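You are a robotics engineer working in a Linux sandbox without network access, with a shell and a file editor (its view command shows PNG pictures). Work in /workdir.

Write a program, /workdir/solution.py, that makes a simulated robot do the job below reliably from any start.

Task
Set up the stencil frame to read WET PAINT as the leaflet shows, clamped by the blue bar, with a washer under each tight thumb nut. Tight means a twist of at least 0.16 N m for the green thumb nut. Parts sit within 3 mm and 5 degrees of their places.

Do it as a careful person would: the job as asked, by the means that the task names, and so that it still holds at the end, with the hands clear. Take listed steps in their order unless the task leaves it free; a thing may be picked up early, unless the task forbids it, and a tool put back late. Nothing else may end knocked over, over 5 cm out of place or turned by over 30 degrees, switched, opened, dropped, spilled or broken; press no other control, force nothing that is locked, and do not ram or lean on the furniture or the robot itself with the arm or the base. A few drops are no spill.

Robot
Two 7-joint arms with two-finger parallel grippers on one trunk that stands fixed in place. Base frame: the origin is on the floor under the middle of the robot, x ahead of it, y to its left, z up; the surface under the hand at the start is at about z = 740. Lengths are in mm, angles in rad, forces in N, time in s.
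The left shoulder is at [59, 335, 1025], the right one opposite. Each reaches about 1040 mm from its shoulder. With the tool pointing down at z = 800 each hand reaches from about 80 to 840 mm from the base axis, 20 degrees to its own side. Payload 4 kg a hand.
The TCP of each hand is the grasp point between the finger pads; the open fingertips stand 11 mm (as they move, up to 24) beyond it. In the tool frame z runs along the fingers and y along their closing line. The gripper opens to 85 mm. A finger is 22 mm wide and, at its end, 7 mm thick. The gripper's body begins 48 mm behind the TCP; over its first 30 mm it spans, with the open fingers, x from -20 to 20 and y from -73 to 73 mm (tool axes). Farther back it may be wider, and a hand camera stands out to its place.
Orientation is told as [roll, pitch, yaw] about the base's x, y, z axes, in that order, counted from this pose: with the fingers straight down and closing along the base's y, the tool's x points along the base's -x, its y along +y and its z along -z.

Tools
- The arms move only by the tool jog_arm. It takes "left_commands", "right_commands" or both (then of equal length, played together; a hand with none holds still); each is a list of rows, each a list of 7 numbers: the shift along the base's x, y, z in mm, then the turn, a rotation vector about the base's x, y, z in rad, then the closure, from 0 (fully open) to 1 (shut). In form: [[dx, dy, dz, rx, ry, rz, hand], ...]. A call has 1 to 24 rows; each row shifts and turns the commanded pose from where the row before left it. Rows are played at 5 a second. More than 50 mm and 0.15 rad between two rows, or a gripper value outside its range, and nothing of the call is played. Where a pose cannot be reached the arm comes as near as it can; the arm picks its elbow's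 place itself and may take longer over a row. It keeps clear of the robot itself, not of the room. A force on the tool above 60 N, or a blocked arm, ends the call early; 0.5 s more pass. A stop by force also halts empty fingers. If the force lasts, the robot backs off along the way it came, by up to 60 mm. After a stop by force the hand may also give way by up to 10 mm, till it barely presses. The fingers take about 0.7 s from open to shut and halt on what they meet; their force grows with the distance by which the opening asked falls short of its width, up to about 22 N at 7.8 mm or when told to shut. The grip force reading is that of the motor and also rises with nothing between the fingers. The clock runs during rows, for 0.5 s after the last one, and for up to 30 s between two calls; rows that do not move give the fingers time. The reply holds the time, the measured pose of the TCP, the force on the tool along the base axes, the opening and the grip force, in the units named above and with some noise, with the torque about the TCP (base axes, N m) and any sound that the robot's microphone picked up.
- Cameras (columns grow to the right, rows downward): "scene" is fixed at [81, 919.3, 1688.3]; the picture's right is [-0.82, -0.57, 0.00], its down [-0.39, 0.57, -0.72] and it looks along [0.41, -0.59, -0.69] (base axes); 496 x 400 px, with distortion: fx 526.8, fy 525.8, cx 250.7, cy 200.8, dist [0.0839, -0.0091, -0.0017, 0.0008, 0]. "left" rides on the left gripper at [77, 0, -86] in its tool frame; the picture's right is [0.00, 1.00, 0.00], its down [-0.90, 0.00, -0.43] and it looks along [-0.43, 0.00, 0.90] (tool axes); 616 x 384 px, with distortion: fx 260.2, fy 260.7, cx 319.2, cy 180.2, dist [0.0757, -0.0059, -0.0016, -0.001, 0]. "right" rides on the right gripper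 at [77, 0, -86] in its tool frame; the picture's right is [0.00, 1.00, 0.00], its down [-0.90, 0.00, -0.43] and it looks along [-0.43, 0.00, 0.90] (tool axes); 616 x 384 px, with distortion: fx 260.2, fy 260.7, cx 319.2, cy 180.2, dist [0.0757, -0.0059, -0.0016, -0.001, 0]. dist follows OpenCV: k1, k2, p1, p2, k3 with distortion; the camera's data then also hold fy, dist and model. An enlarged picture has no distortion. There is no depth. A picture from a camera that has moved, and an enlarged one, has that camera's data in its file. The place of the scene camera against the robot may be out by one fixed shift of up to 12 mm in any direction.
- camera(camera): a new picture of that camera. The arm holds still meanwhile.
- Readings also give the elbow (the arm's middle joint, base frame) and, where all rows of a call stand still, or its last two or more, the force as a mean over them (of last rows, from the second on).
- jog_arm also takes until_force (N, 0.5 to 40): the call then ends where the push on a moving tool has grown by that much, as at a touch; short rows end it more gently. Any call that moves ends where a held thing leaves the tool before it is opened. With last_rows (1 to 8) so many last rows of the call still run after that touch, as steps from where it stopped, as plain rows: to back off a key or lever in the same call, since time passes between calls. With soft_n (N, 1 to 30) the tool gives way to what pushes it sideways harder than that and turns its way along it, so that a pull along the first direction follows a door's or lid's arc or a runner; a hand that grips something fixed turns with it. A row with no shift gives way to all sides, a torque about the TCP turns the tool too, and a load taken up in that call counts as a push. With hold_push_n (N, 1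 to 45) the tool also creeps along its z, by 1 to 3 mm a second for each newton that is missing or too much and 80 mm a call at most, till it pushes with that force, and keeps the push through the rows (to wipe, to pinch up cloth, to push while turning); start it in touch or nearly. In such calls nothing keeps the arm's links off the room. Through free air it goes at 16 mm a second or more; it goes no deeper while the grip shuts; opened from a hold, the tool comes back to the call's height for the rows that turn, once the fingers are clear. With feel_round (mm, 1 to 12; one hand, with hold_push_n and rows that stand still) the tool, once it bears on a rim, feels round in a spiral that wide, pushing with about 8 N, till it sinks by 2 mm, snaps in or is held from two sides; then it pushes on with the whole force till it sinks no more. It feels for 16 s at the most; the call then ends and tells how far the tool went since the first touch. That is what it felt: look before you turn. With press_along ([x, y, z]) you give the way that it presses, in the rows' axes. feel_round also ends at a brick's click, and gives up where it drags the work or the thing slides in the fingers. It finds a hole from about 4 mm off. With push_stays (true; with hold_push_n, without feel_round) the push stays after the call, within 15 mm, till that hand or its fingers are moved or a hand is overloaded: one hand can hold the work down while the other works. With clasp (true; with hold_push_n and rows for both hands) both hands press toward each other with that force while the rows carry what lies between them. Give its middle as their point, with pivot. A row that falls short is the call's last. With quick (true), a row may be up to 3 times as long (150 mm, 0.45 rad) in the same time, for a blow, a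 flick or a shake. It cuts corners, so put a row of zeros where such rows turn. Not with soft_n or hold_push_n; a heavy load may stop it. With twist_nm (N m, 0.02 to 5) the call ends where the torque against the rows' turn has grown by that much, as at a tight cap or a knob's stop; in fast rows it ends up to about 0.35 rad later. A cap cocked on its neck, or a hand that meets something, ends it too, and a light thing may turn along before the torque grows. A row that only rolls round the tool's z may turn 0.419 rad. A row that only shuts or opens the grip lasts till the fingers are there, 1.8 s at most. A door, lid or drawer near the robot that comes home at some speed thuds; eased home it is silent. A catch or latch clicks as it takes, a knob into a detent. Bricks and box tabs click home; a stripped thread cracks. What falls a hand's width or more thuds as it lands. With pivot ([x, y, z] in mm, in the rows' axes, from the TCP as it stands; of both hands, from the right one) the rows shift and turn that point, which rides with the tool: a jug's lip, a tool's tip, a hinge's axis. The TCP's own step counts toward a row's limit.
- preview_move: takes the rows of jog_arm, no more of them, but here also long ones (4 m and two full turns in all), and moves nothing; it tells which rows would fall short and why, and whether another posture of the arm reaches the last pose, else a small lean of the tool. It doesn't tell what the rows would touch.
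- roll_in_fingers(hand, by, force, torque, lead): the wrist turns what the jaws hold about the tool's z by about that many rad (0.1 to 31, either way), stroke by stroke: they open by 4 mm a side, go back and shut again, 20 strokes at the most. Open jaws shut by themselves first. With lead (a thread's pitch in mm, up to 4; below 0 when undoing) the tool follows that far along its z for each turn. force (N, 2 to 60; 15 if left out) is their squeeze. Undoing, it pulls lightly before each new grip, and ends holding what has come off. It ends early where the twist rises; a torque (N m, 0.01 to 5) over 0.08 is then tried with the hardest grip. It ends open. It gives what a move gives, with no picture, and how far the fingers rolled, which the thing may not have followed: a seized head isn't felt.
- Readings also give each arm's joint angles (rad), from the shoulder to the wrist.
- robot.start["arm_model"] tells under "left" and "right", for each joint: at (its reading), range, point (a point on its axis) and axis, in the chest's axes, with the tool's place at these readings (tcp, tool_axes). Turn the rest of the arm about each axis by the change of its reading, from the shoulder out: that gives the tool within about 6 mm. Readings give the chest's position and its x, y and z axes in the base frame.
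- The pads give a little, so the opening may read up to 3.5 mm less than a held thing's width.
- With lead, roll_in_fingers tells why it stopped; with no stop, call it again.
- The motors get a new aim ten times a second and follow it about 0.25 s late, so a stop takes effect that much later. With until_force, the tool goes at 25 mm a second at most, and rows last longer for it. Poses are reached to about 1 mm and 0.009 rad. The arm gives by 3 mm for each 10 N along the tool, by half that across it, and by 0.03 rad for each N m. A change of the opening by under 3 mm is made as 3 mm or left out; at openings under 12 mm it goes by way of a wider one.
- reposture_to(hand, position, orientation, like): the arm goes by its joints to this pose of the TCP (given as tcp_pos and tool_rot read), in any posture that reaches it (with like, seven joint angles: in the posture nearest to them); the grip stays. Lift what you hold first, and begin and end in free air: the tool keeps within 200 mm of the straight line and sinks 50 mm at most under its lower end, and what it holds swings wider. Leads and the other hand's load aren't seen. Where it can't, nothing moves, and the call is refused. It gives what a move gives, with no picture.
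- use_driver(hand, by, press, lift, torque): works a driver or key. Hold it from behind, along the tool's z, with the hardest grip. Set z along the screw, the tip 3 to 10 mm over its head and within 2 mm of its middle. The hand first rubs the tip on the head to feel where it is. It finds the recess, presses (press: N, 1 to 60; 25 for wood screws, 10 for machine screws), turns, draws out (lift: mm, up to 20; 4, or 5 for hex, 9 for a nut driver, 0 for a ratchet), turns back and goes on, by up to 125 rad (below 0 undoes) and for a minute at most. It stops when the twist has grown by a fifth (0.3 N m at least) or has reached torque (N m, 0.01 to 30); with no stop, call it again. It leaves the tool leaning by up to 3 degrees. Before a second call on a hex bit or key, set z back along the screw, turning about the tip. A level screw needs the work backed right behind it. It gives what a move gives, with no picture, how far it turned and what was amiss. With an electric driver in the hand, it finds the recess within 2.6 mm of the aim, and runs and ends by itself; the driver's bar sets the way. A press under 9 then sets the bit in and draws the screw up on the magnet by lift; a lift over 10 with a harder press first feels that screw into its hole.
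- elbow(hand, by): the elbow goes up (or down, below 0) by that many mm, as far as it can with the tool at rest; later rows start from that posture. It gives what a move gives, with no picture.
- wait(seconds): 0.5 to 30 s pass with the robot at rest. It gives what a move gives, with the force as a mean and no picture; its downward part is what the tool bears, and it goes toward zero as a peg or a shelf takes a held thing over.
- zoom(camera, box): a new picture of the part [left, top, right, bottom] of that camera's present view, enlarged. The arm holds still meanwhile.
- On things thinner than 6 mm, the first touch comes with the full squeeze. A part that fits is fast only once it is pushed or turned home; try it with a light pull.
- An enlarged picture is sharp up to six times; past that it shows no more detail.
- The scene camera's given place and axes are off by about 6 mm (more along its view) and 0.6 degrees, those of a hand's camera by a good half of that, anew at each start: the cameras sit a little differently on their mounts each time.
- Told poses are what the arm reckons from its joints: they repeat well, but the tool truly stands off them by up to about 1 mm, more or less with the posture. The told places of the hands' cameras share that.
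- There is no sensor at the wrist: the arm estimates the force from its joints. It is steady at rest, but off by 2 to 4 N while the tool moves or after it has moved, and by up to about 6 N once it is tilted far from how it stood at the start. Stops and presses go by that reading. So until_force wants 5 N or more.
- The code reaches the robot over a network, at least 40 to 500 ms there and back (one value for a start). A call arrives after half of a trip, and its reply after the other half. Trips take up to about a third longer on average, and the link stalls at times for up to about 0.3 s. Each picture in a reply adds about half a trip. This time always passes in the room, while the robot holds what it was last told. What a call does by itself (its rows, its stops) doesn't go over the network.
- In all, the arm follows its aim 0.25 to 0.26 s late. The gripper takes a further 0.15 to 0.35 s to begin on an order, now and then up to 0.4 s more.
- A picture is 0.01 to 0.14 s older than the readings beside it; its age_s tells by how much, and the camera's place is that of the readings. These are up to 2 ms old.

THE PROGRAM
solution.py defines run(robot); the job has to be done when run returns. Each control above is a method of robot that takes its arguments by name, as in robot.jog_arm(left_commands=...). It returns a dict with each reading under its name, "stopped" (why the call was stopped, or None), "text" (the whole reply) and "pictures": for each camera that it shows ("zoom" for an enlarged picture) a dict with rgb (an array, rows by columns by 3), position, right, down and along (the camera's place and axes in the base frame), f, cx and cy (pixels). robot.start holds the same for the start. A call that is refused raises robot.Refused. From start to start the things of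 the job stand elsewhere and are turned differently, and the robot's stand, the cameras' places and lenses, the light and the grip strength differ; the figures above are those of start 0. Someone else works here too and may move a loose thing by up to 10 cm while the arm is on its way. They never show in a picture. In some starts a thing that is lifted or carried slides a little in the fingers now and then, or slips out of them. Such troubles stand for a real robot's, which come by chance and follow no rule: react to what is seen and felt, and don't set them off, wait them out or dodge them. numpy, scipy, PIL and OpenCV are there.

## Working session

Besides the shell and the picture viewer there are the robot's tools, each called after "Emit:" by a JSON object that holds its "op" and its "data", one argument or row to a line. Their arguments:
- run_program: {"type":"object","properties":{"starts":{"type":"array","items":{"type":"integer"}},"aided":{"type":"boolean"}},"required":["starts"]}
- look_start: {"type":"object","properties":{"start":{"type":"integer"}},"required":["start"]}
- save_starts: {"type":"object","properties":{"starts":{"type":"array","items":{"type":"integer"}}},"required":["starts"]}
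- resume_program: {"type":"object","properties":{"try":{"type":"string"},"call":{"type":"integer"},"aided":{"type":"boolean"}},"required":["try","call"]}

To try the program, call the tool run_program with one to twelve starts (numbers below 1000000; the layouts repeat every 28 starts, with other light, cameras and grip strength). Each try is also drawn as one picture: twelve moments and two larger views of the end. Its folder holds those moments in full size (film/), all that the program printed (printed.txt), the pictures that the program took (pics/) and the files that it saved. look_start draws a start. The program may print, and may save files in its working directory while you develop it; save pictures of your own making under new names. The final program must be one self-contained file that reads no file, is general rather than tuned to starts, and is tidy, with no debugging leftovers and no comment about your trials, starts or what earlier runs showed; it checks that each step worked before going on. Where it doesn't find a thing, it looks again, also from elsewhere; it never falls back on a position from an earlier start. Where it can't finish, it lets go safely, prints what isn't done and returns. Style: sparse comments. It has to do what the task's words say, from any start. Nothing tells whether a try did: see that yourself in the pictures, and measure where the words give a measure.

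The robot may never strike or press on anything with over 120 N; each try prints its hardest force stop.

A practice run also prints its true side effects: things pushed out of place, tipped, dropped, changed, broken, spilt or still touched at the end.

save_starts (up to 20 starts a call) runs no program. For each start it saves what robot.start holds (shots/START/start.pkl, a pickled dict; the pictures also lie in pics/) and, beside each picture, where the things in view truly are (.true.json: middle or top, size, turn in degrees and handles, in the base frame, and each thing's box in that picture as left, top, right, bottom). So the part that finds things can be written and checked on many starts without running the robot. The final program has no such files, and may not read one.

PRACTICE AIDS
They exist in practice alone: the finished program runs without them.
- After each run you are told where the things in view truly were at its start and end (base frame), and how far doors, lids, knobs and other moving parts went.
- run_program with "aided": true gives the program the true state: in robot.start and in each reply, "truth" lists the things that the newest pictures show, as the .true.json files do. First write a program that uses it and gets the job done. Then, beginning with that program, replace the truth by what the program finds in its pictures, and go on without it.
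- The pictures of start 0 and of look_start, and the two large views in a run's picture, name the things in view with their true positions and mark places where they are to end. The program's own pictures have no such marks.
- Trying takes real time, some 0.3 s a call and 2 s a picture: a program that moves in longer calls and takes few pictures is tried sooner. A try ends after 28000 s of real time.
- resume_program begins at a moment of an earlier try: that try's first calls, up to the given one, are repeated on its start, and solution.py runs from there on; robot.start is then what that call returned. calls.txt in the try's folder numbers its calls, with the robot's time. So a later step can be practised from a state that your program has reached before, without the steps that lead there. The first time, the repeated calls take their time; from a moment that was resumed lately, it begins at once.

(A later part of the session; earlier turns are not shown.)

Emit:
{"op": "run_program", "data": {
  "starts": [0,2,3,4,5,6]
}}

```text
start 0: the program ran to its end; ended at 192 s after 162 calls; force stops 0; side effects: none; picture: runs/029_start0/film.png
truly, at the start (base frame, mm): stencil frame middle [566.0, 131.0, 761.0], turned -94.0 degrees; letter stencil middle [684.0, -20.0, 748.0], turned -97.0 degrees; letter stencil middle [683.0, 238.0, 748.0], turned -83.0 degrees; letter stencil middle [743.0, -167.0, 748.0], turned -96.0 degrees; blank stencil middle [698.0, 125.0, 748.0], turned -89.0 degrees; letter stencil middle [813.0, 348.0, 748.0], turned 72.0 degrees; letter stencil middle [683.0, -99.0, 748.0], turned -85.0 degrees; letter stencil middle [685.0, 179.0, 748.0], turned -92.0 degrees; letter stencil middle [719.0, 329.0, 748.0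], turned 8.0 degrees; letter stencil middle [698.0, 48.0, 748.0], turned -82.0 degrees; blue clamp bar middle [376.0, 69.0, 746.0], turned 101.0 degrees; steel washer middle [611.0, 423.0, 757.0], turned 82.0 degrees; steel washer middle [496.0, -147.0, 757.0], turned 90.0 degrees; green thumb nut middle [613.0, 509.0, 748.0], turned -25.0 degrees; green thumb nut middle [544.0, -200.0, 748.0], turned -59.0 degrees; orange end disc middle [520.0, -340.0, 745.0], turned 90.0 degrees
truly, at the end (base frame, mm): stencil frame middle [566.0, 131.0, 761.0], turned -94.0 degrees; letter stencil middle [576.0, 278.0, 759.0], turned -94.0 degrees; letter stencil middle [573.0, 242.0, 759.0], turned -94.0 degrees; letter stencil middle [743.0, -167.0, 748.0], turned -96.0 degrees; blank stencil middle [568.0, 169.0, 759.0], turned -94.0 degrees; letter stencil middle [813.0, 348.0, 748.0], turned 72.0 degrees; letter stencil middle [683.0, -99.0, 748.0], turned -85.0 degrees; letter stencil middle [685.0, 179.0, 748.0], turned -92.0 degrees; letter stencil middle [719.0, 329.0, 748.0], turned 8.0 degrees; letter stencil middle [571.0, 205.0, 759.0], turned -94.0 degrees; blue clamp bar middle [376.0, 69.0, 746.0], turned 101.0 degrees; steel washer middle [611.0, 423.0, 757.0], turned 82.0 degrees; steel washer middle [496.0, -147.0, 757.0], turned 90.0 degrees; green thumb nut middle [613.0, 509.0, 748.0], turned -25.0 degrees; green thumb nut middle [544.0, -200.0, 748.0], turned -59.0 degrees; narrow blue ring middle [480.0, -555.0, 746.0], turned 90.0 degrees
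 0.1 | 0.03 0.18 0.01)
  miss [[0.19, 0.58, 0.15], [0.19, 0.61, 0.19], [0.26, 0.6, -0.28]]
  #49 frame l frame q0.98 s0.23 (-0.3 -0.2 -0.6 | 0.00 0.16 -0.00)
  #50 seated l stencil q1.00 s0.35 (0.6 -0.1 -0.0 | 0.05 0.06 0.24)
  down False [[0.48, -0.19, 0.03], [0.48, -0.11, 0.0], [0.77, -0.15, -0.04]]
  #51 frame l frame q1.00 s0.29 (0.2 0.1 -0.8 | 0.10 0.12 0.03)
  #52 seated l stencil q1.00 s0.46 (0.2 0.6 -0.6 | -0.97 0.04 0.20)
PLAN blank stencil (701.3 125.1 739.5 | -0.27 0.58 -89.67) (-1, 'left', '(0.0 -37.0 28.8 | 0.00 0.00 180.00)', True)
  #53 examine 0.84 l stencil q0.97 s0.96 (698.2 124.7 739.7 | -0.25 -0.09 -89.30)
  pick (-0.2 0.1 0.4 | 0.09 -0.02 -0.23)
TROUBLE the blank stencil has left the fingers
  #54 examine 0.82 l stencil q0.96 s1.00 (698.0 125.7 739.9 | -0.06 0.01 -88.90)
PLAN blank stencil (698.0 125.7 739.9 | -0.06 0.01 -88.90) (-2, 'left', '(0.0 -37.0 28.8 | 0.00 0.00 180.00)', True)
  #55 examine 0.85 l stencil q0.95 s1.00 (697.3 125.1 739.8 | -0.28 -0.15 -88.88)
  pick (0.3 0.0 0.1 | 0.14 -0.45 0.13)
  #56 frame l frame q1.00 s0.29 (-0.0 -0.2 -0.4 | 0.03 0.07 -0.07)
  #57 grip l stencil q0.96 s0.65 (-0.2 -0.0 1.4 | 0.01 -0.12 -0.42)
  miss [[-0.97, -0.19, 19.25], [-0.97, -0.12, 19.3], [-0.74, -0.15, 19.58]]
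  #58 frame l frame q1.00 s0.24 (-0.2 0.1 -0.3 | 0.01 0.15 0.03)
  #59 grip l stencil q1.00 s0.57 (0.3 -0.0 -0.1 | 0.01 -0.14 -0.21)
  miss [[3.32, -0.77, 0.14], [3.32, -0.63, 0.18], [3.82, -0.7, 0.39]]
  #60 frame l frame q1.00 s0.24 (0.1 -0.1 -0.5 | -0.03 0.11 -0.00)
  #61 grip l stencil q1.00 s0.56 (-0.1 -0.0 0.0 | 0.00 0.06 0.06)
  miss [[-0.31, 0.32, -0.07], [-0.31, 0.37, -0.0], [-0.11, 0.35, -0.3]]
  #62 frame l frame q1.00 s0.25 (-0.1 0.1 -0.5 | -0.05 0.17 0.02)
  #63 seated l stencil q1.00 s0.36 (-0.3 -0.2 0.2 | 0.35 -0.02 0.02)
  down False [[-0.34, -0.21, 0.41], [-0.34, -0.2, 0.41], [-0.31, -0.2, -0.0]]
  #64 frame l frame q1.00 s0.32 (-0.0 -0.1 -0.4 | 0.08 0.10 -0.01)
  #65 seated l stencil q1.00 s0.44 (-0.4 -0.1 -0.3 | -0.46 0.04 -0.01)
PLAN P stencil (813.3 349.3 740.4 | -0.36 -0.65 71.97) None
TROUBLE no pose reaches that place
PLAN P stencil (813.3 349.3 740.4 | -0.36 -0.65 71.97) None
TROUBLE no pose reaches that place
PLAN P stencil (813.3 349.3 740.4 | -0.36 -0.65 71.97) None
TROUBLE no pose reaches that place
PLAN P stencil (813.3 349.3 740.4 | -0.36 -0.65 71.97) None
TROUBLE no pose reaches that place
PLAN P stencil (813.3 349.3 740.4 | -0.36 -0.65 71.97) None
TROUBLE no pose reaches that place
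Not done: 'P'

start 2: the program ran to its end; ended at 119 s after 82 calls; force stops 0; side effects: none; picture: runs/029_start2/film.png
truly, at the start (base frame, mm): stencil frame middle [622.0, 143.0, 761.0], turned -89.0 degrees; letter stencil middle [754.0, 17.0, 748.0], turned -93.0 degrees; letter stencil middle [732.0, 309.0, 748.0], turned -87.0 degrees; letter stencil middle [759.0, -163.0, 748.0], turned 53.0 degrees; blank stencil middle [742.0, 164.0, 748.0], turned -91.0 degrees; letter stencil middle [754.0, 489.0, 748.0], turned 80.0 degrees; letter stencil middle [734.0, -76.0, 748.0], turned -64.0 degrees; letter stencil middle [731.0, 237.0, 748.0], turned -115.0 degrees; letter stencil middle [737.0, 396.0, 748.0], turned -96.0 degrees; letter stencil middle [747.0, 101.0, 748.0], turned 96.0 degrees; blue clamp bar middle [536.0, 65.0, 746.0], turned -92.0 degrees; steel washer middle [638.0, 410.0, 757.0], turned 80.0 degrees; steel washer middle [650.0, -151.0, 757.0], turned 78.0 degrees; green thumb nut middle [601.0, 485.0, 748.0], turned 116.0 degrees; green thumb nut middle [598.0, -133.0, 748.0], turned 90.0 degrees; orange end disc middle [570.0, -290.0, 745.0], turned 90.0 degrees
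truly, at the end (base frame, mm): stencil frame middle [622.0, 143.0, 761.0], turned -89.0 degrees; letter stencil middle [720.0, 39.0, 748.0], turned -94.0 degrees; letter stencil middle [732.0, 309.0, 748.0], turned -87.0 degrees; letter stencil middle [759.0, -163.0, 748.0], turned 53.0 degrees; blank stencil middle [742.0, 164.0, 748.0], turned -91.0 degrees; letter stencil middle [754.0, 489.0, 748.0], turned 80.0 degrees; letter stencil middle [734.0, -76.0, 748.0], turned -64.0 degrees; letter stencil middle [731.0, 237.0, 748.0], turned -115.0 degrees; letter stencil middle [737.0, 396.0, 748.0], turned -96.0 degrees; letter stencil middle [747.0, 101.0, 748.0], turned 96.0 degrees; blue clamp bar middle [536.0, 65.0, 746.0], turned -92.0 degrees; steel washer middle [638.0, 410.0, 757.0], turned 80.0 degrees; green thumb nut middle [601.0, 485.0, 748.0], turned 116.0 degrees; narrow blue ring middle [530.0, -505.0, 746.0], turned 90.0 degrees; narrow blue ring middle [580.0, -375.0, 746.0], turned 90.0 degrees; washer rest middle [638.0, 410.0, 748.0], turned -100.0 degrees
.66 l stencil q0.97 s1.00 (747.3 166.1 739.9 | -0.29 0.16 -90.97)
  #8 examine 0.63 l stencil q0.98 s1.00 (737.4 310.9 739.8 | -0.08 -0.04 -86.56)
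  #9 examine 0.68 l stencil q0.95 s1.00 (760.6 18.6 739.9 | -0.12 0.09 -93.60)
  #10 examine 0.66 l rest q0.93 s1.00 (641.8 411.9 740.3 | 0.15 -0.51 80.44)
  #11 examine 0.89 l nut q0.93 s1.00 (603.9 486.0 740.6 | 0.12 -0.19 0.28)
  #12 bar  bar q0.69 s0.73 (543.5 135.2 740.0 | 0.01 -0.01 88.13)
  #13 examine 0.36 l rest q0.54 s1.00 (219.7 -217.3 740.1 | 0.21 0.39 90.33)
  #14 examine 0.58 l rest q0.27 s1.00 (575.5 -291.5 740.2 | -0.08 0.03 121.74)
  #15 examine 0.66 l nut q0.84 s0.72 (602.0 -133.2 740.2 | -0.08 -0.10 -1.09)
  #16 bar  bar q0.91 s0.86 (539.8 64.8 740.3 | -0.02 0.01 88.34)
  #17 examine 0.62 l stencil q0.91 s1.00 (763.4 -162.2 740.5 | -0.79 -1.21 53.46)
  #18 examine 0.57 l stencil q0.96 s1.00 (738.6 -75.9 739.6 | -1.38 0.15 -64.70)
  #19 examine 0.76 l rest q0.87 s1.00 (654.9 -152.1 740.3 | -0.08 -0.48 78.10)
  #20 find frame r frame q0.98 s0.94 (619.9 147.3 738.5 | 0.03 0.09 -88.58)
  #21 calibrate r frame q0.99 s0.59 (-3.0 0.8 -0.7 | -0.08 -0.10 0.08)
  #22 examine 0.53 r rest q0.19 s1.00 (570.1 -288.7 740.4 | -0.03 -0.02 132.19)
PLAN W stencil (760.6 18.6 739.9 | -0.12 0.09 -93.60) (15, 'left', '(-3.7 -37.0 30.5 | -0.00 -11.46 180.00)', True)
TROUBLE the W stencil isn't where it was
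  #23 examine 0.79 l stencil q0.98 s1.00 (722.1 39.3 740.3 | -0.06 -0.16 -94.07)
PLAN W stencil (722.1 39.3 740.3 | -0.06 -0.16 -94.07) (181, 'left', '(0.0 -37.0 28.8 | 0.00 0.00 180.00)', True)
  #24 examine 0.81 l stencil q0.94 s0.95 (720.8 39.3 740.3 | -0.36 -0.34 -94.27)
TROUBLE the fingers came down on something beside the W stencil
PLAN W stencil (720.8 39.3 740.3 | -0.36 -0.34 -94.27) (182, 'left', '(0.0 -37.0 28.8 | 0.00 0.00 180.00)', True)
  #25 examine 0.83 l stencil q0.94 s0.96 (720.8 39.1 740.4 | -0.35 -0.37 -94.25)
TROUBLE the fingers came down on something beside the W stencil
PLAN W stencil (720.8 39.1 740.4 | -0.35 -0.37 -94.25) (182, 'left', '(0.0 -37.0 28.8 | 0.00 0.00 180.00)', True)
  #26 examine 0.84 l stencil q0.94 s0.95 (720.8 39.3 740.3 | -0.33 -0.29 -94.23)
TROUBLE the fingers came down on something beside the W stencil
PLAN W stencil (720.8 39.3 740.3 | -0.33 -0.29 -94.23) (182, 'left', '(0.0 -37.0 28.8 | 0.00 0.00 180.00)', True)
  #27 examine 0.82 l stencil q0.94 s0.96 (720.7 39.2 740.6 | -0.25 -0.35 -94.23)
TROUBLE the fingers came down on something beside the W stencil
Not done: 'W'

start 3: the program ran to its end; ended at 1006 s after 490 calls; force stops 0; side effects: none; picture: runs/029_start3/film.png
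truly, at the start (base frame, mm): stencil frame middle [613.0, 160.0, 761.0], turned -90.0 degrees; letter stencil middle [739.0, 23.0, 748.0], turned -90.0 degrees; letter stencil middle [730.0, 292.0, 748.0], turned -84.0 degrees; letter stencil middle [598.0, -190.0, 748.0], turned 37.0 degrees; blank stencil middle [729.0, 163.0, 748.0], turned -106.0 degrees; letter stencil middle [685.0, 524.0, 748.0], turned -95.0 degrees; letter stencil middle [748.0, -66.0, 748.0], turned -93.0 degrees; letter stencil middle [741.0, 230.0, 748.0], turned -87.0 degrees; letter stencil middle [769.0, 387.0, 748.0], turned 51.0 degrees; letter stencil middle [719.0, 90.0, 748.0], turned -105.0 degrees; blue clamp bar middle [508.0, 174.0, 746.0], turned -98.0 degrees; steel washer middle [648.0, 465.0, 757.0], turned 90.0 degrees; steel washer middle [725.0, -131.0, 757.0], turned 99.0 degrees; green thumb nut middle [593.0, 466.0, 748.0], turned -178.0 degrees; green thumb nut middle [639.0, -113.0, 748.0], turned 4.0 degrees; orange end disc middle [570.0, -290.0, 745.0], turned 90.0 degrees
truly, at the end (base frame, mm): stencil frame middle [613.0, 160.0, 761.0], turned -90.0 degrees; letter stencil middle [613.0, 308.0, 759.0], turned -90.0 degrees; letter stencil middle [612.0, 272.0, 759.0], turned -90.0 degrees; letter stencil middle [612.0, 12.0, 759.0], turned -90.0 degrees; blank stencil middle [612.0, 197.0, 759.0], turned -90.0 degrees; letter stencil middle [612.0, 160.0, 759.0], turned -90.0 degrees; letter stencil middle [612.0, 123.0, 759.0], turned -90.0 degrees; letter stencil middle [613.0, 86.0, 759.0], turned -90.0 degrees; letter stencil middle [613.0, 50.0, 759.0], turned -90.0 degrees; letter stencil middle [612.0, 235.0, 759.0], turned -90.0 degrees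; blue clamp bar middle [631.0, 161.0, 759.0], turned 90.0 degrees; steel washer middle [632.0, 350.0, 766.0], turned -1.0 degrees; green thumb nut middle [631.0, 350.0, 775.0], turned 155.0 degrees; narrow blue ring middle [530.0, -505.0, 746.0], turned 90.0 degrees; narrow blue ring middle [580.0, -375.0, 746.0], turned 90.0 degrees; orange end disc middle [570.0, -290.0, 745.0], turned 90.0 degrees
3 -115.2 741.1 | 0.00 0.01 -1.06)
  pick (0.5 0.2 0.3 | 0.00 0.00 0.14)
  #173 frame r frame q1.00 s0.24 (-0.2 0.4 -0.4 | -0.01 -0.07 -0.03)
  #174 grip r nut q1.00 s0.75 (-0.4 0.1 0.9 | -0.01 0.60 0.00)
  miss [[-0.64, -1.22, -1.67]]
  #175 frame r frame q1.00 s0.17 (0.2 0.1 -0.1 | 0.03 -0.00 -0.01)
  #176 grip r nut q1.00 s0.75 (0.1 -0.1 -0.0 | -0.01 0.15 0.00)
  miss [[-0.05, -0.52, -0.16]]
  #177 frame r frame q1.00 s0.14 (-0.4 -0.2 -0.2 | 0.02 0.01 -0.05)
  #178 grip r nut q1.00 s0.72 (0.5 0.1 -0.5 | 0.01 1.44 -0.01)
  down False [[-1.2, -0.03, 0.54]]
  roll None 16.581 [-0.  -0.3 26. ] 39.7 [-0.16, -0.17, -0.1]
  roll None 12.741 [ 0.1 -0.4 24.7] 38.4 [-0.23, -0.07, -0.03]
  roll None 2.094 [-0.6 -1.  24.3] 38.4 [-0.5, -0.07, -0.06]
  #179 frame r frame q1.00 s0.38 (0.2 0.0 0.1 | 0.05 0.02 -0.02)
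  #180 seated r nut q1.00 s0.65 (0.0 0.1 -0.4 | -0.36 -0.03 -0.00)
  #181 frame r frame q1.00 s0.26 (0.0 -0.1 -0.3 | 0.07 -0.03 0.04)
  #182 seated r nut q1.00 s0.67 (-0.1 0.0 -0.4 | -0.04 -0.22 -0.00)
  roll the twist at the wrist rose to the torque asked for 7.557 [-0.2 -0.2 26. ] 38.4 [-0.12, 0.03, 0.01]
  #183 frame r frame q1.00 s0.33 (0.2 -0.2 0.1 | -0.01 0.03 -0.03)
  #184 seated r nut q1.00 s0.67 (-0.0 0.1 -0.9 | -0.10 -0.06 -0.00)
  #185 frame l frame q1.00 s0.19 (-0.0 0.3 -0.2 | 0.05 0.05 0.01)
  #186 seated l nut q1.00 s0.67 (-0.1 -0.0 -0.8 | 0.18 -0.14 0.00)
  roll it turns too hard, or the strokes slip, at about 0.18 N m 5.463 [-0.2  0.5 26.5] 38.7 [-0.16, 0.1, -0.14]
  roll the twist at the wrist rose to the torque asked for 0.82 [-0.4  0.7 26.4] 39.7 [-0.2, -0.16, 0.0]
  #187 frame l frame q1.00 s0.16 (-0.2 0.1 0.1 | -0.06 0.01 0.06)
  #188 seated l nut q1.00 s0.65 (-0.1 0.0 -0.6 | 0.09 -0.05 0.00)
  #189 frame r frame q1.00 s0.28 (0.0 -0.3 -0.3 | -0.04 -0.04 -0.06)
  #190 seated r nut q1.00 s0.67 (-0.1 -0.0 -0.6 | 0.09 -0.30 0.00)
  roll the twist at the wrist rose to the torque asked for 0.035 [-0.2  0.2 28.4] 39.7 [-0.26, -0.05, -0.07]
  #191 frame r frame q1.00 s0.17 (-0.1 -0.0 -0.1 | 0.04 -0.01 -0.02)
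  #192 seated r nut q1.00 s0.65 (-0.1 -0.0 -0.6 | -0.12 -0.13 -0.00)
  #193 frame l frame q1.00 s0.23 (0.0 0.1 -0.2 | 0.08 0.06 0.04)
  #194 seated l nut q1.00 s0.67 (-0.1 -0.0 -0.7 | 0.23 -0.24 -0.00)
  roll the twist at the wrist rose to the torque asked for 0.541 [-0.2  0.3 26.4] 38.4 [-0.02, -0.1, -0.03]
  #195 frame l frame q1.00 s0.14 (-0.0 0.1 -0.0 | -0.03 0.02 -0.02)
  #196 seated l nut q1.00 s0.65 (-0.1 0.1 -0.7 | -0.13 -0.30 0.00)

start 4: the program ran to its end; ended at 368 s after 282 calls; force stops 0; side effects: none; picture: runs/029_start4/film.png
truly, at the start (base frame, mm): stencil frame middle [563.0, 210.0, 761.0], turned -90.0 degrees; letter stencil middle [682.0, 72.0, 748.0], turned -92.0 degrees; letter stencil middle [674.0, 355.0, 748.0], turned -89.0 degrees; letter stencil middle [855.0, -39.0, 748.0], turned -160.0 degrees; blank stencil middle [668.0, 199.0, 748.0], turned -87.0 degrees; letter stencil middle [598.0, 535.0, 748.0], turned 84.0 degrees; letter stencil middle [673.0, -52.0, 748.0], turned -13.0 degrees; letter stencil middle [675.0, 290.0, 748.0], turned -95.0 degrees; letter stencil middle [684.0, 457.0, 748.0], turned 174.0 degrees; letter stencil middle [685.0, 137.0, 748.0], turned -84.0 degrees; blue clamp bar middle [465.0, 230.0, 746.0], turned -93.0 degrees; steel washer middle [532.0, 467.0, 757.0], turned 111.0 degrees; steel washer middle [574.0, -96.0, 757.0], turned 89.0 degrees; green thumb nut middle [442.0, 530.0, 748.0], turned 144.0 degrees; green thumb nut middle [502.0, -49.0, 748.0], turned 107.0 degrees; orange end disc middle [520.0, -240.0, 745.0], turned 90.0 degrees
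truly, at the end (base frame, mm): stencil frame middle [563.0, 210.0, 761.0], turned -90.0 degrees; letter stencil middle [563.0, 359.0, 759.0], turned -90.0 degrees; letter stencil middle [563.0, 321.0, 759.0], turned -90.0 degrees; letter stencil middle [855.0, -39.0, 748.0], turned -160.0 degrees; blank stencil middle [563.0, 247.0, 759.0], turned -91.0 degrees; letter stencil middle [563.0, 211.0, 759.0], turned -90.0 degrees; letter stencil middle [563.0, 174.0, 759.0], turned -90.0 degrees; letter stencil middle [563.0, 137.0, 759.0], turned -90.0 degrees; letter stencil middle [563.0, 99.0, 759.0], turned -89.0 degrees; letter stencil middle [564.0, 285.0, 759.0], turned -91.0 degrees; blue clamp bar middle [465.0, 230.0, 746.0], turned -93.0 degrees; steel washer middle [532.0, 467.0, 757.0], turned 111.0 degrees; steel washer middle [574.0, -96.0, 757.0], turned 89.0 degrees; green thumb nut middle [442.0, 530.0, 748.0], turned 144.0 degrees; green thumb nut middle [502.0, -49.0, 748.0], turned 107.0 degrees; narrow blue ring middle [480.0, -455.0, 746.0], turned 90.0 degrees
s0.77 (0.2 -0.0 1.1 | 0.06 -1.01 0.65)
  miss [[0.3, -0.39, 19.22], [0.29, -0.72, 19.63], [-0.84, -0.55, 19.47]]
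  #103 frame l frame q1.00 s0.12 (-0.0 0.0 0.3 | 0.00 0.16 -0.03)
  #104 grip l stencil q0.99 s0.77 (0.2 -0.0 -0.2 | 0.05 -0.04 0.13)
  miss [[3.59, 0.28, -0.02], [3.59, 0.27, -0.12], [3.54, 0.27, -0.42]]
  #105 frame l frame q1.00 s0.11 (0.0 -0.2 0.4 | 0.01 0.15 -0.02)
  #106 grip l stencil q1.00 s0.76 (0.0 -0.0 -0.1 | 0.05 0.06 0.03)
  miss [[0.25, 0.05, 0.07], [0.25, 0.03, 0.18], [0.2, 0.04, 0.25]]
  #107 frame l frame q1.00 s0.19 (-0.2 0.2 0.3 | 0.11 0.10 -0.02)
  #108 seated l stencil q1.00 s0.22 (0.6 0.1 -0.4 | -0.59 0.01 0.25)
  down False [[0.43, 0.09, -0.69], [0.43, 0.17, -0.69], [0.73, 0.13, 0.02]]
  #109 frame l frame q1.00 s0.28 (-0.1 0.1 0.2 | 0.24 0.09 -0.03)
  #110 seated l stencil q0.96 s0.41 (0.3 -0.2 -0.1 | -0.17 -0.02 0.64)
PLAN T stencil (852.7 -38.5 739.8 | 1.51 -0.38 -159.03) (157, 'right', '(8.9 -37.0 31.1 | 0.00 28.65 0.00)', False)
  #111 examine 0.77 r stencil q0.98 s0.88 (854.4 -37.5 740.0 | -0.27 -0.19 -159.62)
TROUBLE the T stencil isn't where it was
  #112 examine 0.79 r stencil q0.97 s1.00 (854.3 -37.7 740.1 | -0.11 0.04 -159.68)
PLAN T stencil (854.3 -37.7 740.1 | -0.11 0.04 -159.68) (151, 'right', '(8.9 -37.0 31.1 | 0.00 28.65 0.00)', False)
  #113 examine 0.75 r stencil q0.99 s0.88 (854.5 -37.4 740.0 | -0.01 -0.13 -159.48)
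TROUBLE the T stencil isn't where it was
  #114 examine 0.80 r stencil q0.96 s1.00 (854.3 -37.8 739.9 | -0.04 0.06 -159.67)
PLAN T stencil (854.3 -37.8 739.9 | -0.04 0.06 -159.67) (151, 'right', '(8.9 -37.0 31.1 | 0.00 28.65 0.00)', False)
  #115 examine 0.75 r stencil q0.99 s0.88 (854.3 -37.4 740.2 | -0.05 -0.15 -159.51)
TROUBLE the T stencil isn't where it was
  #116 examine 0.79 r stencil q0.97 s1.00 (854.6 -37.9 740.1 | -0.06 0.03 -159.67)
PLAN T stencil (854.6 -37.9 740.1 | -0.06 0.03 -159.67) (151, 'right', '(8.9 -37.0 31.1 | 0.00 28.65 0.00)', False)
  #117 examine 0.76 r stencil q1.00 s0.87 (854.3 -37.6 740.1 | -0.28 -0.21 -159.52)
TROUBLE the T stencil isn't where it was
  #118 examine 0.80 r stencil q0.96 s1.00 (854.4 -37.7 740.0 | -0.10 0.03 -159.70)
PLAN T stencil (854.4 -37.7 740.0 | -0.10 0.03 -159.70) (151, 'right', '(8.9 -37.0 31.1 | 0.00 28.65 0.00)', False)
  #119 examine 0.77 r stencil q1.00 s0.87 (854.3 -37.6 739.7 | -0.10 -0.14 -159.55)
TROUBLE the T stencil isn't where it was
Not done: 'T'
  #120 examine 0.80 r stencil q0.96 s1.00 (854.4 -37.6 740.0 | -0.08 0.03 -159.71)

start 5: the program ran to its end; ended at 1467 s after 889 calls; force stops 0; side effects: none; picture: runs/029_start5/film.png
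truly, at the start (base frame, mm): stencil frame middle [607.0, 184.0, 761.0], turned -89.0 degrees; letter stencil middle [740.0, 13.0, 748.0], turned -83.0 degrees; letter stencil middle [718.0, 289.0, 748.0], turned -81.0 degrees; letter stencil middle [788.0, -196.0, 748.0], turned -118.0 degrees; blank stencil middle [735.0, 153.0, 748.0], turned -100.0 degrees; letter stencil middle [711.0, 490.0, 748.0], turned 4.0 degrees; letter stencil middle [736.0, -53.0, 748.0], turned -97.0 degrees; letter stencil middle [718.0, 222.0, 748.0], turned -80.0 degrees; letter stencil middle [758.0, 387.0, 748.0], turned 104.0 degrees; letter stencil middle [715.0, 74.0, 748.0], turned 97.0 degrees; blue clamp bar middle [499.0, 166.0, 746.0], turned -81.0 degrees; steel washer middle [520.0, 443.0, 757.0], turned 68.0 degrees; steel washer middle [556.0, -135.0, 757.0], turned 89.0 degrees; green thumb nut middle [557.0, 506.0, 748.0], turned 53.0 degrees; green thumb nut middle [640.0, -104.0, 748.0], turned -61.0 degrees; orange end disc middle [570.0, -290.0, 745.0], turned 90.0 degrees
truly, at the end (base frame, mm): stencil frame middle [607.0, 183.0, 761.0], turned -89.0 degrees; letter stencil middle [603.0, 331.0, 759.0], turned -88.0 degrees; letter stencil middle [603.0, 294.0, 759.0], turned -89.0 degrees; letter stencil middle [611.0, 35.0, 759.0], turned -89.0 degrees; blank stencil middle [606.0, 221.0, 759.0], turned -89.0 degrees; letter stencil middle [607.0, 183.0, 759.0], turned -89.0 degrees; letter stencil middle [608.0, 147.0, 759.0], turned -89.0 degrees; letter stencil middle [609.0, 109.0, 759.0], turned -89.0 degrees; letter stencil middle [609.0, 73.0, 759.0], turned -89.0 degrees; letter stencil middle [605.0, 258.0, 759.0], turned -89.0 degrees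; blue clamp bar middle [625.0, 183.0, 759.0], turned 91.0 degrees; steel washer middle [621.0, 373.0, 766.0], turned -179.0 degrees; green thumb nut middle [620.0, 374.0, 775.0], turned -60.0 degrees; green thumb nut middle [630.0, -6.0, 775.0], turned 45.0 degrees; washer rest middle [520.0, 443.0, 748.0], turned -112.0 degrees; narrow blue ring middle [530.0, -505.0, 746.0], turned 90.0 degrees
 r nut q1.00 s1.00 (639.8 -106.1 741.2 | -0.03 0.11 -0.49)
  pick (0.1 0.2 0.2 | 0.00 0.11 -0.09)
  #343 frame r frame q1.00 s0.22 (-0.1 0.4 0.4 | 0.05 0.13 0.02)
  #344 grip r nut q1.00 s0.75 (-0.5 0.1 1.6 | -0.01 0.18 0.00)
  miss [[0.01, -1.2, -2.07]]
  #345 frame r frame q1.00 s0.17 (-0.0 0.0 -0.2 | 0.01 -0.00 -0.00)
  #346 grip r nut q1.00 s0.77 (-0.1 0.0 0.0 | -0.01 -0.13 0.00)
  miss [[0.21, -0.87, 0.22]]
  #347 frame r frame q1.00 s0.17 (-0.1 -0.0 -0.2 | 0.04 -0.00 0.01)
  #348 grip r nut q1.00 s0.77 (0.0 -0.0 0.3 | -0.00 -0.06 0.00)
  miss [[-0.03, 0.05, -0.24]]
  #349 frame r frame q1.00 s0.17 (0.3 0.2 -0.2 | 0.10 -0.02 0.09)
  #350 grip r nut q1.00 s0.75 (0.1 0.0 -0.2 | 0.00 -0.13 -0.00)
  down False [[-0.16, -0.08, -0.78]]
  roll None 16.581 [-0.2  0.5 27.9] 38.8 [0.28, -0.03, 0.07]
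  roll None 14.835 [-0.3  0.2 26.1] 38.8 [0.18, 0.13, -0.02]
  #351 frame r frame q0.96 s0.42 (0.0 -0.2 0.2 | -0.02 0.02 0.11)
  #352 seated r nut q1.00 s0.67 (0.1 -0.1 -0.3 | 0.42 0.26 -0.00)
  #353 frame r frame q1.00 s0.18 (-0.0 0.5 -0.1 | 0.05 -0.01 -0.14)
  #354 seated r nut q1.00 s0.67 (-0.1 -0.1 -0.7 | 0.28 -0.18 0.00)
  roll the twist at the wrist rose to the torque asked for 7.749 [-0.1 -0.1 26.4] 38.8 [0.11, -0.09, -0.19]
  #355 frame r frame q1.00 s0.32 (0.0 -0.6 -0.2 | -0.04 -0.09 0.09)
  #356 seated r nut q1.00 s0.67 (-0.1 0.0 -0.8 | 0.16 -0.12 -0.00)
  #357 frame l frame q1.00 s0.26 (0.1 0.1 -0.2 | 0.02 0.02 -0.09)
  #358 seated l nut q1.00 s0.67 (-0.1 0.1 -0.4 | -0.38 -0.25 0.00)
  roll the twist at the wrist rose to the torque asked for 5.655 [ 0.1 -0.3 26.4] 38.4 [-0.16, -0.02, 0.16]
  #359 frame l frame q1.00 s0.15 (-0.1 0.0 -0.1 | 0.08 -0.00 0.02)
  #360 seated l nut q1.00 s0.65 (-0.1 0.0 -0.5 | 0.17 -0.33 -0.00)
  #361 frame r frame q1.00 s0.28 (-0.2 0.1 0.1 | 0.01 0.04 0.03)
  #362 seated r nut q1.00 s0.67 (-0.1 -0.1 -1.1 | 0.42 -0.07 0.00)
  roll the twist at the wrist rose to the torque asked for 0.017 [-0.6 -0.1 28.2] 38.4 [0.2, -0.07, 0.01]
  #363 frame r frame q1.00 s0.28 (0.0 -0.4 0.2 | -0.07 0.05 -0.01)
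  #364 seated r nut q1.00 s0.67 (-0.1 -0.1 -1.1 | 0.44 -0.16 0.00)
  #365 frame l frame q1.00 s0.26 (-0.1 0.4 -0.4 | 0.10 0.10 -0.03)
  #366 seated l nut q1.00 s0.67 (-0.1 -0.0 -0.4 | 0.04 -0.34 0.00)
  roll the twist at the wrist rose to the torque asked for 0.611 [-0.2  0.1 28.3] 38.4 [-0.16, -0.09, 0.27]
  #367 frame l frame q1.00 s0.31 (0.1 -0.3 0.1 | 0.05 -0.01 -0.00)
  #368 seated l nut q1.00 s0.65 (-0.1 0.0 -0.5 | -0.16 -0.09 0.00)

start 6: the program ran to its end; ended at 1023 s after 483 calls; force stops 0; side effects: none; picture: runs/029_start6/film.png
truly, at the start (base frame, mm): stencil frame middle [554.0, 76.0, 761.0], turned -90.0 degrees; letter stencil middle [661.0, -106.0, 748.0], turned -96.0 degrees; letter stencil middle [693.0, 169.0, 748.0], turned -94.0 degrees; letter stencil middle [816.0, -266.0, 748.0], turned -15.0 degrees; blank stencil middle [680.0, 48.0, 748.0], turned -92.0 degrees; letter stencil middle [700.0, 368.0, 748.0], turned -93.0 degrees; letter stencil middle [687.0, -222.0, 748.0], turned -100.0 degrees; letter stencil middle [705.0, 111.0, 748.0], turned -88.0 degrees; letter stencil middle [684.0, 265.0, 748.0], turned -124.0 degrees; letter stencil middle [664.0, -34.0, 748.0], turned -71.0 degrees; blue clamp bar middle [381.0, -56.0, 746.0], turned 80.0 degrees; steel washer middle [550.0, 369.0, 757.0], turned 108.0 degrees; steel washer middle [599.0, -207.0, 757.0], turned 70.0 degrees; green thumb nut middle [353.0, 261.0, 748.0], turned 178.0 degrees; green thumb nut middle [507.0, -184.0, 748.0], turned 141.0 degrees; orange end disc middle [520.0, -390.0, 745.0], turned 90.0 degrees
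truly, at the end (base frame, mm): stencil frame middle [553.0, 76.0, 761.0], turned -90.0 degrees; letter stencil middle [553.0, 224.0, 759.0], turned -90.0 degrees; letter stencil middle [552.0, 188.0, 759.0], turned -90.0 degrees; letter stencil middle [553.0, -71.0, 759.0], turned -90.0 degrees; blank stencil middle [553.0, 114.0, 759.0], turned -91.0 degrees; letter stencil middle [553.0, 77.0, 759.0], turned -90.0 degrees; letter stencil middle [553.0, 40.0, 759.0], turned -90.0 degrees; letter stencil middle [554.0, 2.0, 759.0], turned -90.0 degrees; letter stencil middle [554.0, -35.0, 759.0], turned -90.0 degrees; letter stencil middle [553.0, 150.0, 759.0], turned -90.0 degrees; blue clamp bar middle [571.0, 77.0, 759.0], turned 90.0 degrees; steel washer middle [571.0, 266.0, 766.0], turned 0.0 degrees; green thumb nut middle [570.0, 266.0, 775.0], turned -95.0 degrees; green thumb nut middle [572.0, -114.0, 775.0], turned -168.0 degrees; orange end disc middle [520.0, -390.0, 745.0], turned 90.0 degrees; narrow blue ring middle [530.0, -475.0, 746.0], turned 90.0 degrees
q1.00 s1.00 (507.9 -185.7 741.4 | 0.09 -0.01 0.76)
  pick (0.6 0.3 -0.2 | 0.00 -0.06 0.01)
  #171 frame r frame q1.00 s0.17 (0.1 -0.2 -0.2 | -0.02 0.01 -0.02)
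  #172 grip r nut q1.00 s0.72 (-0.4 -0.1 1.6 | 0.01 0.11 0.00)
  miss [[-0.35, -0.17, -1.4]]
  #173 frame r frame q1.00 s0.16 (0.1 0.2 -0.3 | 0.04 -0.01 -0.06)
  #174 grip r nut q1.00 s0.73 (-0.0 0.0 0.2 | 0.01 -0.35 0.00)
  miss [[0.66, 0.43, -0.86]]
  #175 frame r frame q1.00 s0.17 (0.0 -0.3 -0.3 | 0.00 -0.01 0.07)
  #176 grip r nut q1.00 s0.73 (-0.2 -0.0 0.3 | 0.01 -0.01 0.00)
  miss [[0.28, 0.23, -0.09]]
  #177 frame r frame q1.00 s0.13 (-0.0 -0.0 -0.3 | 0.01 -0.01 -0.11)
  #178 grip r nut q0.98 s0.72 (0.8 -0.0 -1.5 | 0.00 2.39 0.00)
  down False [[-1.37, -0.14, 0.51]]
  roll None 17.279 [-0.1 -0.2 26.6] 38.4 [0.37, -0.37, 0.04]
  roll None 14.137 [-0.2  0.4 24.8] 38.4 [0.35, -0.38, -0.09]
  #179 frame r frame q0.98 s0.38 (1.0 0.2 0.1 | 0.10 0.07 -0.06)
  #180 seated r nut q1.00 s0.68 (0.0 0.1 -0.4 | -0.23 -0.01 -0.00)
  #181 frame r frame q1.00 s0.24 (-0.6 -0.2 -0.5 | 0.08 -0.08 -0.02)
  #182 seated r nut q1.00 s0.67 (-0.1 -0.0 -0.7 | -0.06 -0.35 -0.00)
  roll the twist at the wrist rose to the torque asked for 7.697 [-0.3 -0.5 27.2] 38.4 [0.23, -0.35, 0.21]
  #183 frame r frame q1.00 s0.26 (0.1 0.1 0.0 | -0.04 -0.01 0.05)
  #184 seated r nut q1.00 s0.67 (0.0 0.1 -0.9 | -0.04 0.15 -0.00)
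  #185 frame l frame q1.00 s0.26 (0.2 -0.5 0.1 | -0.03 0.01 0.02)
  #186 seated l nut q1.00 s0.67 (-0.1 0.0 -0.1 | -0.10 -0.38 0.00)
  roll the twist at the wrist rose to the torque asked for 6.248 [ 0.  -0.  27.6] 38.4 [-0.08, 0.06, -0.12]
  #187 frame l frame q1.00 s0.25 (-0.1 -0.0 0.2 | -0.05 0.01 0.04)
  #188 seated l nut q1.00 s0.67 (-0.1 -0.0 -0.1 | 0.05 -0.49 0.00)
  #189 frame r frame q1.00 s0.21 (0.0 -0.1 -0.3 | 0.01 -0.01 -0.02)
  #190 seated r nut q1.00 s0.67 (-0.1 -0.0 -0.9 | 0.14 -0.13 -0.00)
  roll the twist at the wrist rose to the torque asked for 0.017 [-0.1 -0.1 27.7] 38.4 [0.37, -0.19, 0.12]
  #191 frame r frame q1.00 s0.18 (0.0 0.0 -0.2 | 0.03 -0.01 -0.05)
  #192 seated r nut q1.00 s0.67 (-0.1 -0.0 -0.8 | 0.07 -0.21 0.00)
  #193 frame l frame q1.00 s0.27 (-0.2 -0.1 0.2 | -0.07 0.01 0.06)
  #194 seated l nut q1.00 s0.67 (-0.1 -0.0 -0.3 | 0.11 -0.54 -0.00)
  roll the twist at the wrist rose to the torque asked for 0.297 [ 0.2 -0.2 27.5] 38.1 [-0.13, 0.04, -0.05]
  #195 frame l frame q1.00 s0.27 (0.0 -0.2 0.3 | 0.01 -0.04 0.02)
  #196 seated l nut q1.00 s0.65 (-0.1 -0.1 -0.4 | 0.07 -0.32 -0.00)
```

```bash
cd /workdir; for s in 0 2 3 4 5 6; do echo "== $s"; grep -n "TROUBLE\|DRAG\|Not done" runs/029_start$s/printed.txt | cut -c1-150 | head -40; done; echo; grep -n "PLAN" runs/029_start5/printed.txt | cut -c1-170
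```

```text
== 0
73:TROUBLE the blank stencil has left the fingers
93:TROUBLE no pose reaches that place
95:TROUBLE no pose reaches that place
97:TROUBLE no pose reaches that place
99:TROUBLE no pose reaches that place
101:TROUBLE no pose reaches that place
102:Not done: 'P'
== 2
24:TROUBLE the W stencil isn't where it was
28:TROUBLE the fingers came down on something beside the W stencil
31:TROUBLE the fingers came down on something beside the W stencil
34:TROUBLE the fingers came down on something beside the W stencil
37:TROUBLE the fingers came down on something beside the W stencil
38:Not done: 'W'
== 3
== 4
162:TROUBLE the T stencil isn't where it was
166:TROUBLE the T stencil isn't where it was
170:TROUBLE the T stencil isn't where it was
174:TROUBLE the T stencil isn't where it was
178:TROUBLE the T stencil isn't where it was
179:Not done: 'T'
== 5
264:TROUBLE the bar won't go on
336:TROUBLE the bar won't go on
391:TROUBLE the bar isn't in its seat
== 6

23:PLAN W stencil (743.4 12.4 739.7 | -0.46 0.35 -83.29) (9, 'left', '(-1.9 -37.0 29.8 | -0.00 -5.73 180.00)', True)
40:PLAN E stencil (719.5 289.2 739.6 | -0.29 0.35 -80.64) (-1, 'left', '(0.0 -37.0 28.8 | 0.00 0.00 180.00)', True)
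60:PLAN T stencil (717.6 73.4 740.1 | -0.18 -0.02 96.79) (12, 'left', '(3.7 -37.0 30.5 | 0.00 11.46 180.00)', True)
77:PLAN blank stencil (737.9 153.1 739.8 | -0.19 0.50 -99.65) (-1, 'left', '(0.0 -37.0 28.8 | 0.00 0.00 180.00)', True)
94:PLAN P stencil (712.0 490.2 739.1 | -0.83 -1.13 3.35) (0, 'left', '(0.0 -37.0 28.8 | 0.00 0.00 180.00)', True)
114:PLAN A stencil (738.1 -53.1 740.0 | -0.34 0.26 -96.81) (4, 'right', '(0.0 -37.0 28.8 | 0.00 0.00 180.00)', True)
131:PLAN I stencil (720.4 221.7 739.6 | -0.39 0.47 -80.30) (1, 'left', '(0.0 -37.0 28.8 | 0.00 0.00 180.00)', True)
148:PLAN N stencil (758.2 386.3 740.3 | 0.09 -0.77 104.38) (18, 'left', '(0.0 -35.7 29.6 | -4.01 0.00 180.00)', True)
165:PLAN T stencil (790.2 -197.7 739.6 | 0.52 0.34 -117.80) (9, 'right', '(1.9 -37.0 29.8 | 0.00 5.73 180.00)', True)
185:PLAN bar (500.8 167.6 739.9 | 0.01 -0.02 98.99) (-5, 'left', '(0.0 0.0 28.8 | 0.00 0.00 0.00)', True)
265:PLAN bar (520.0 145.0 740.0 | -0.00 -0.00 -88.39) (-8, 'left', '(0.0 0.0 28.8 | 0.00 0.00 0.00)', True)
337:PLAN bar (520.0 145.0 740.0 | -0.00 -0.00 -88.39) (-8, 'left', '(0.0 0.0 28.8 | 0.00 0.00 0.00)', True)
392:PLAN bar (624.9 183.8 755.4 | 0.48 -0.56 -88.44) (2, 'left', '(0.0 0.0 28.8 | 0.00 0.00 0.00)', True)
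434:PLAN washer (521.1 441.6 756.0 | -0.01 -0.03 68.65) (4, 'left', '(0.0 0.0 20.6 | 0.00 0.00 -90.00)', True)
451:PLAN washer (557.3 -135.3 756.1 | -0.14 -0.03 89.33) (5, 'right', '(0.0 0.0 20.6 | 0.00 0.00 -90.00)', True)
468:PLAN nut (557.0 504.7 740.6 | 0.11 -0.11 2.02) (4, 'left', '(0.0 0.0 27.8 | 0.00 0.00 150.00)', True)
488:PLAN nut (641.3 -104.5 740.6 | -0.14 -0.13 0.99) (6, 'right', '(0.0 0.0 27.8 | 0.00 0.00 60.00)', True)
```

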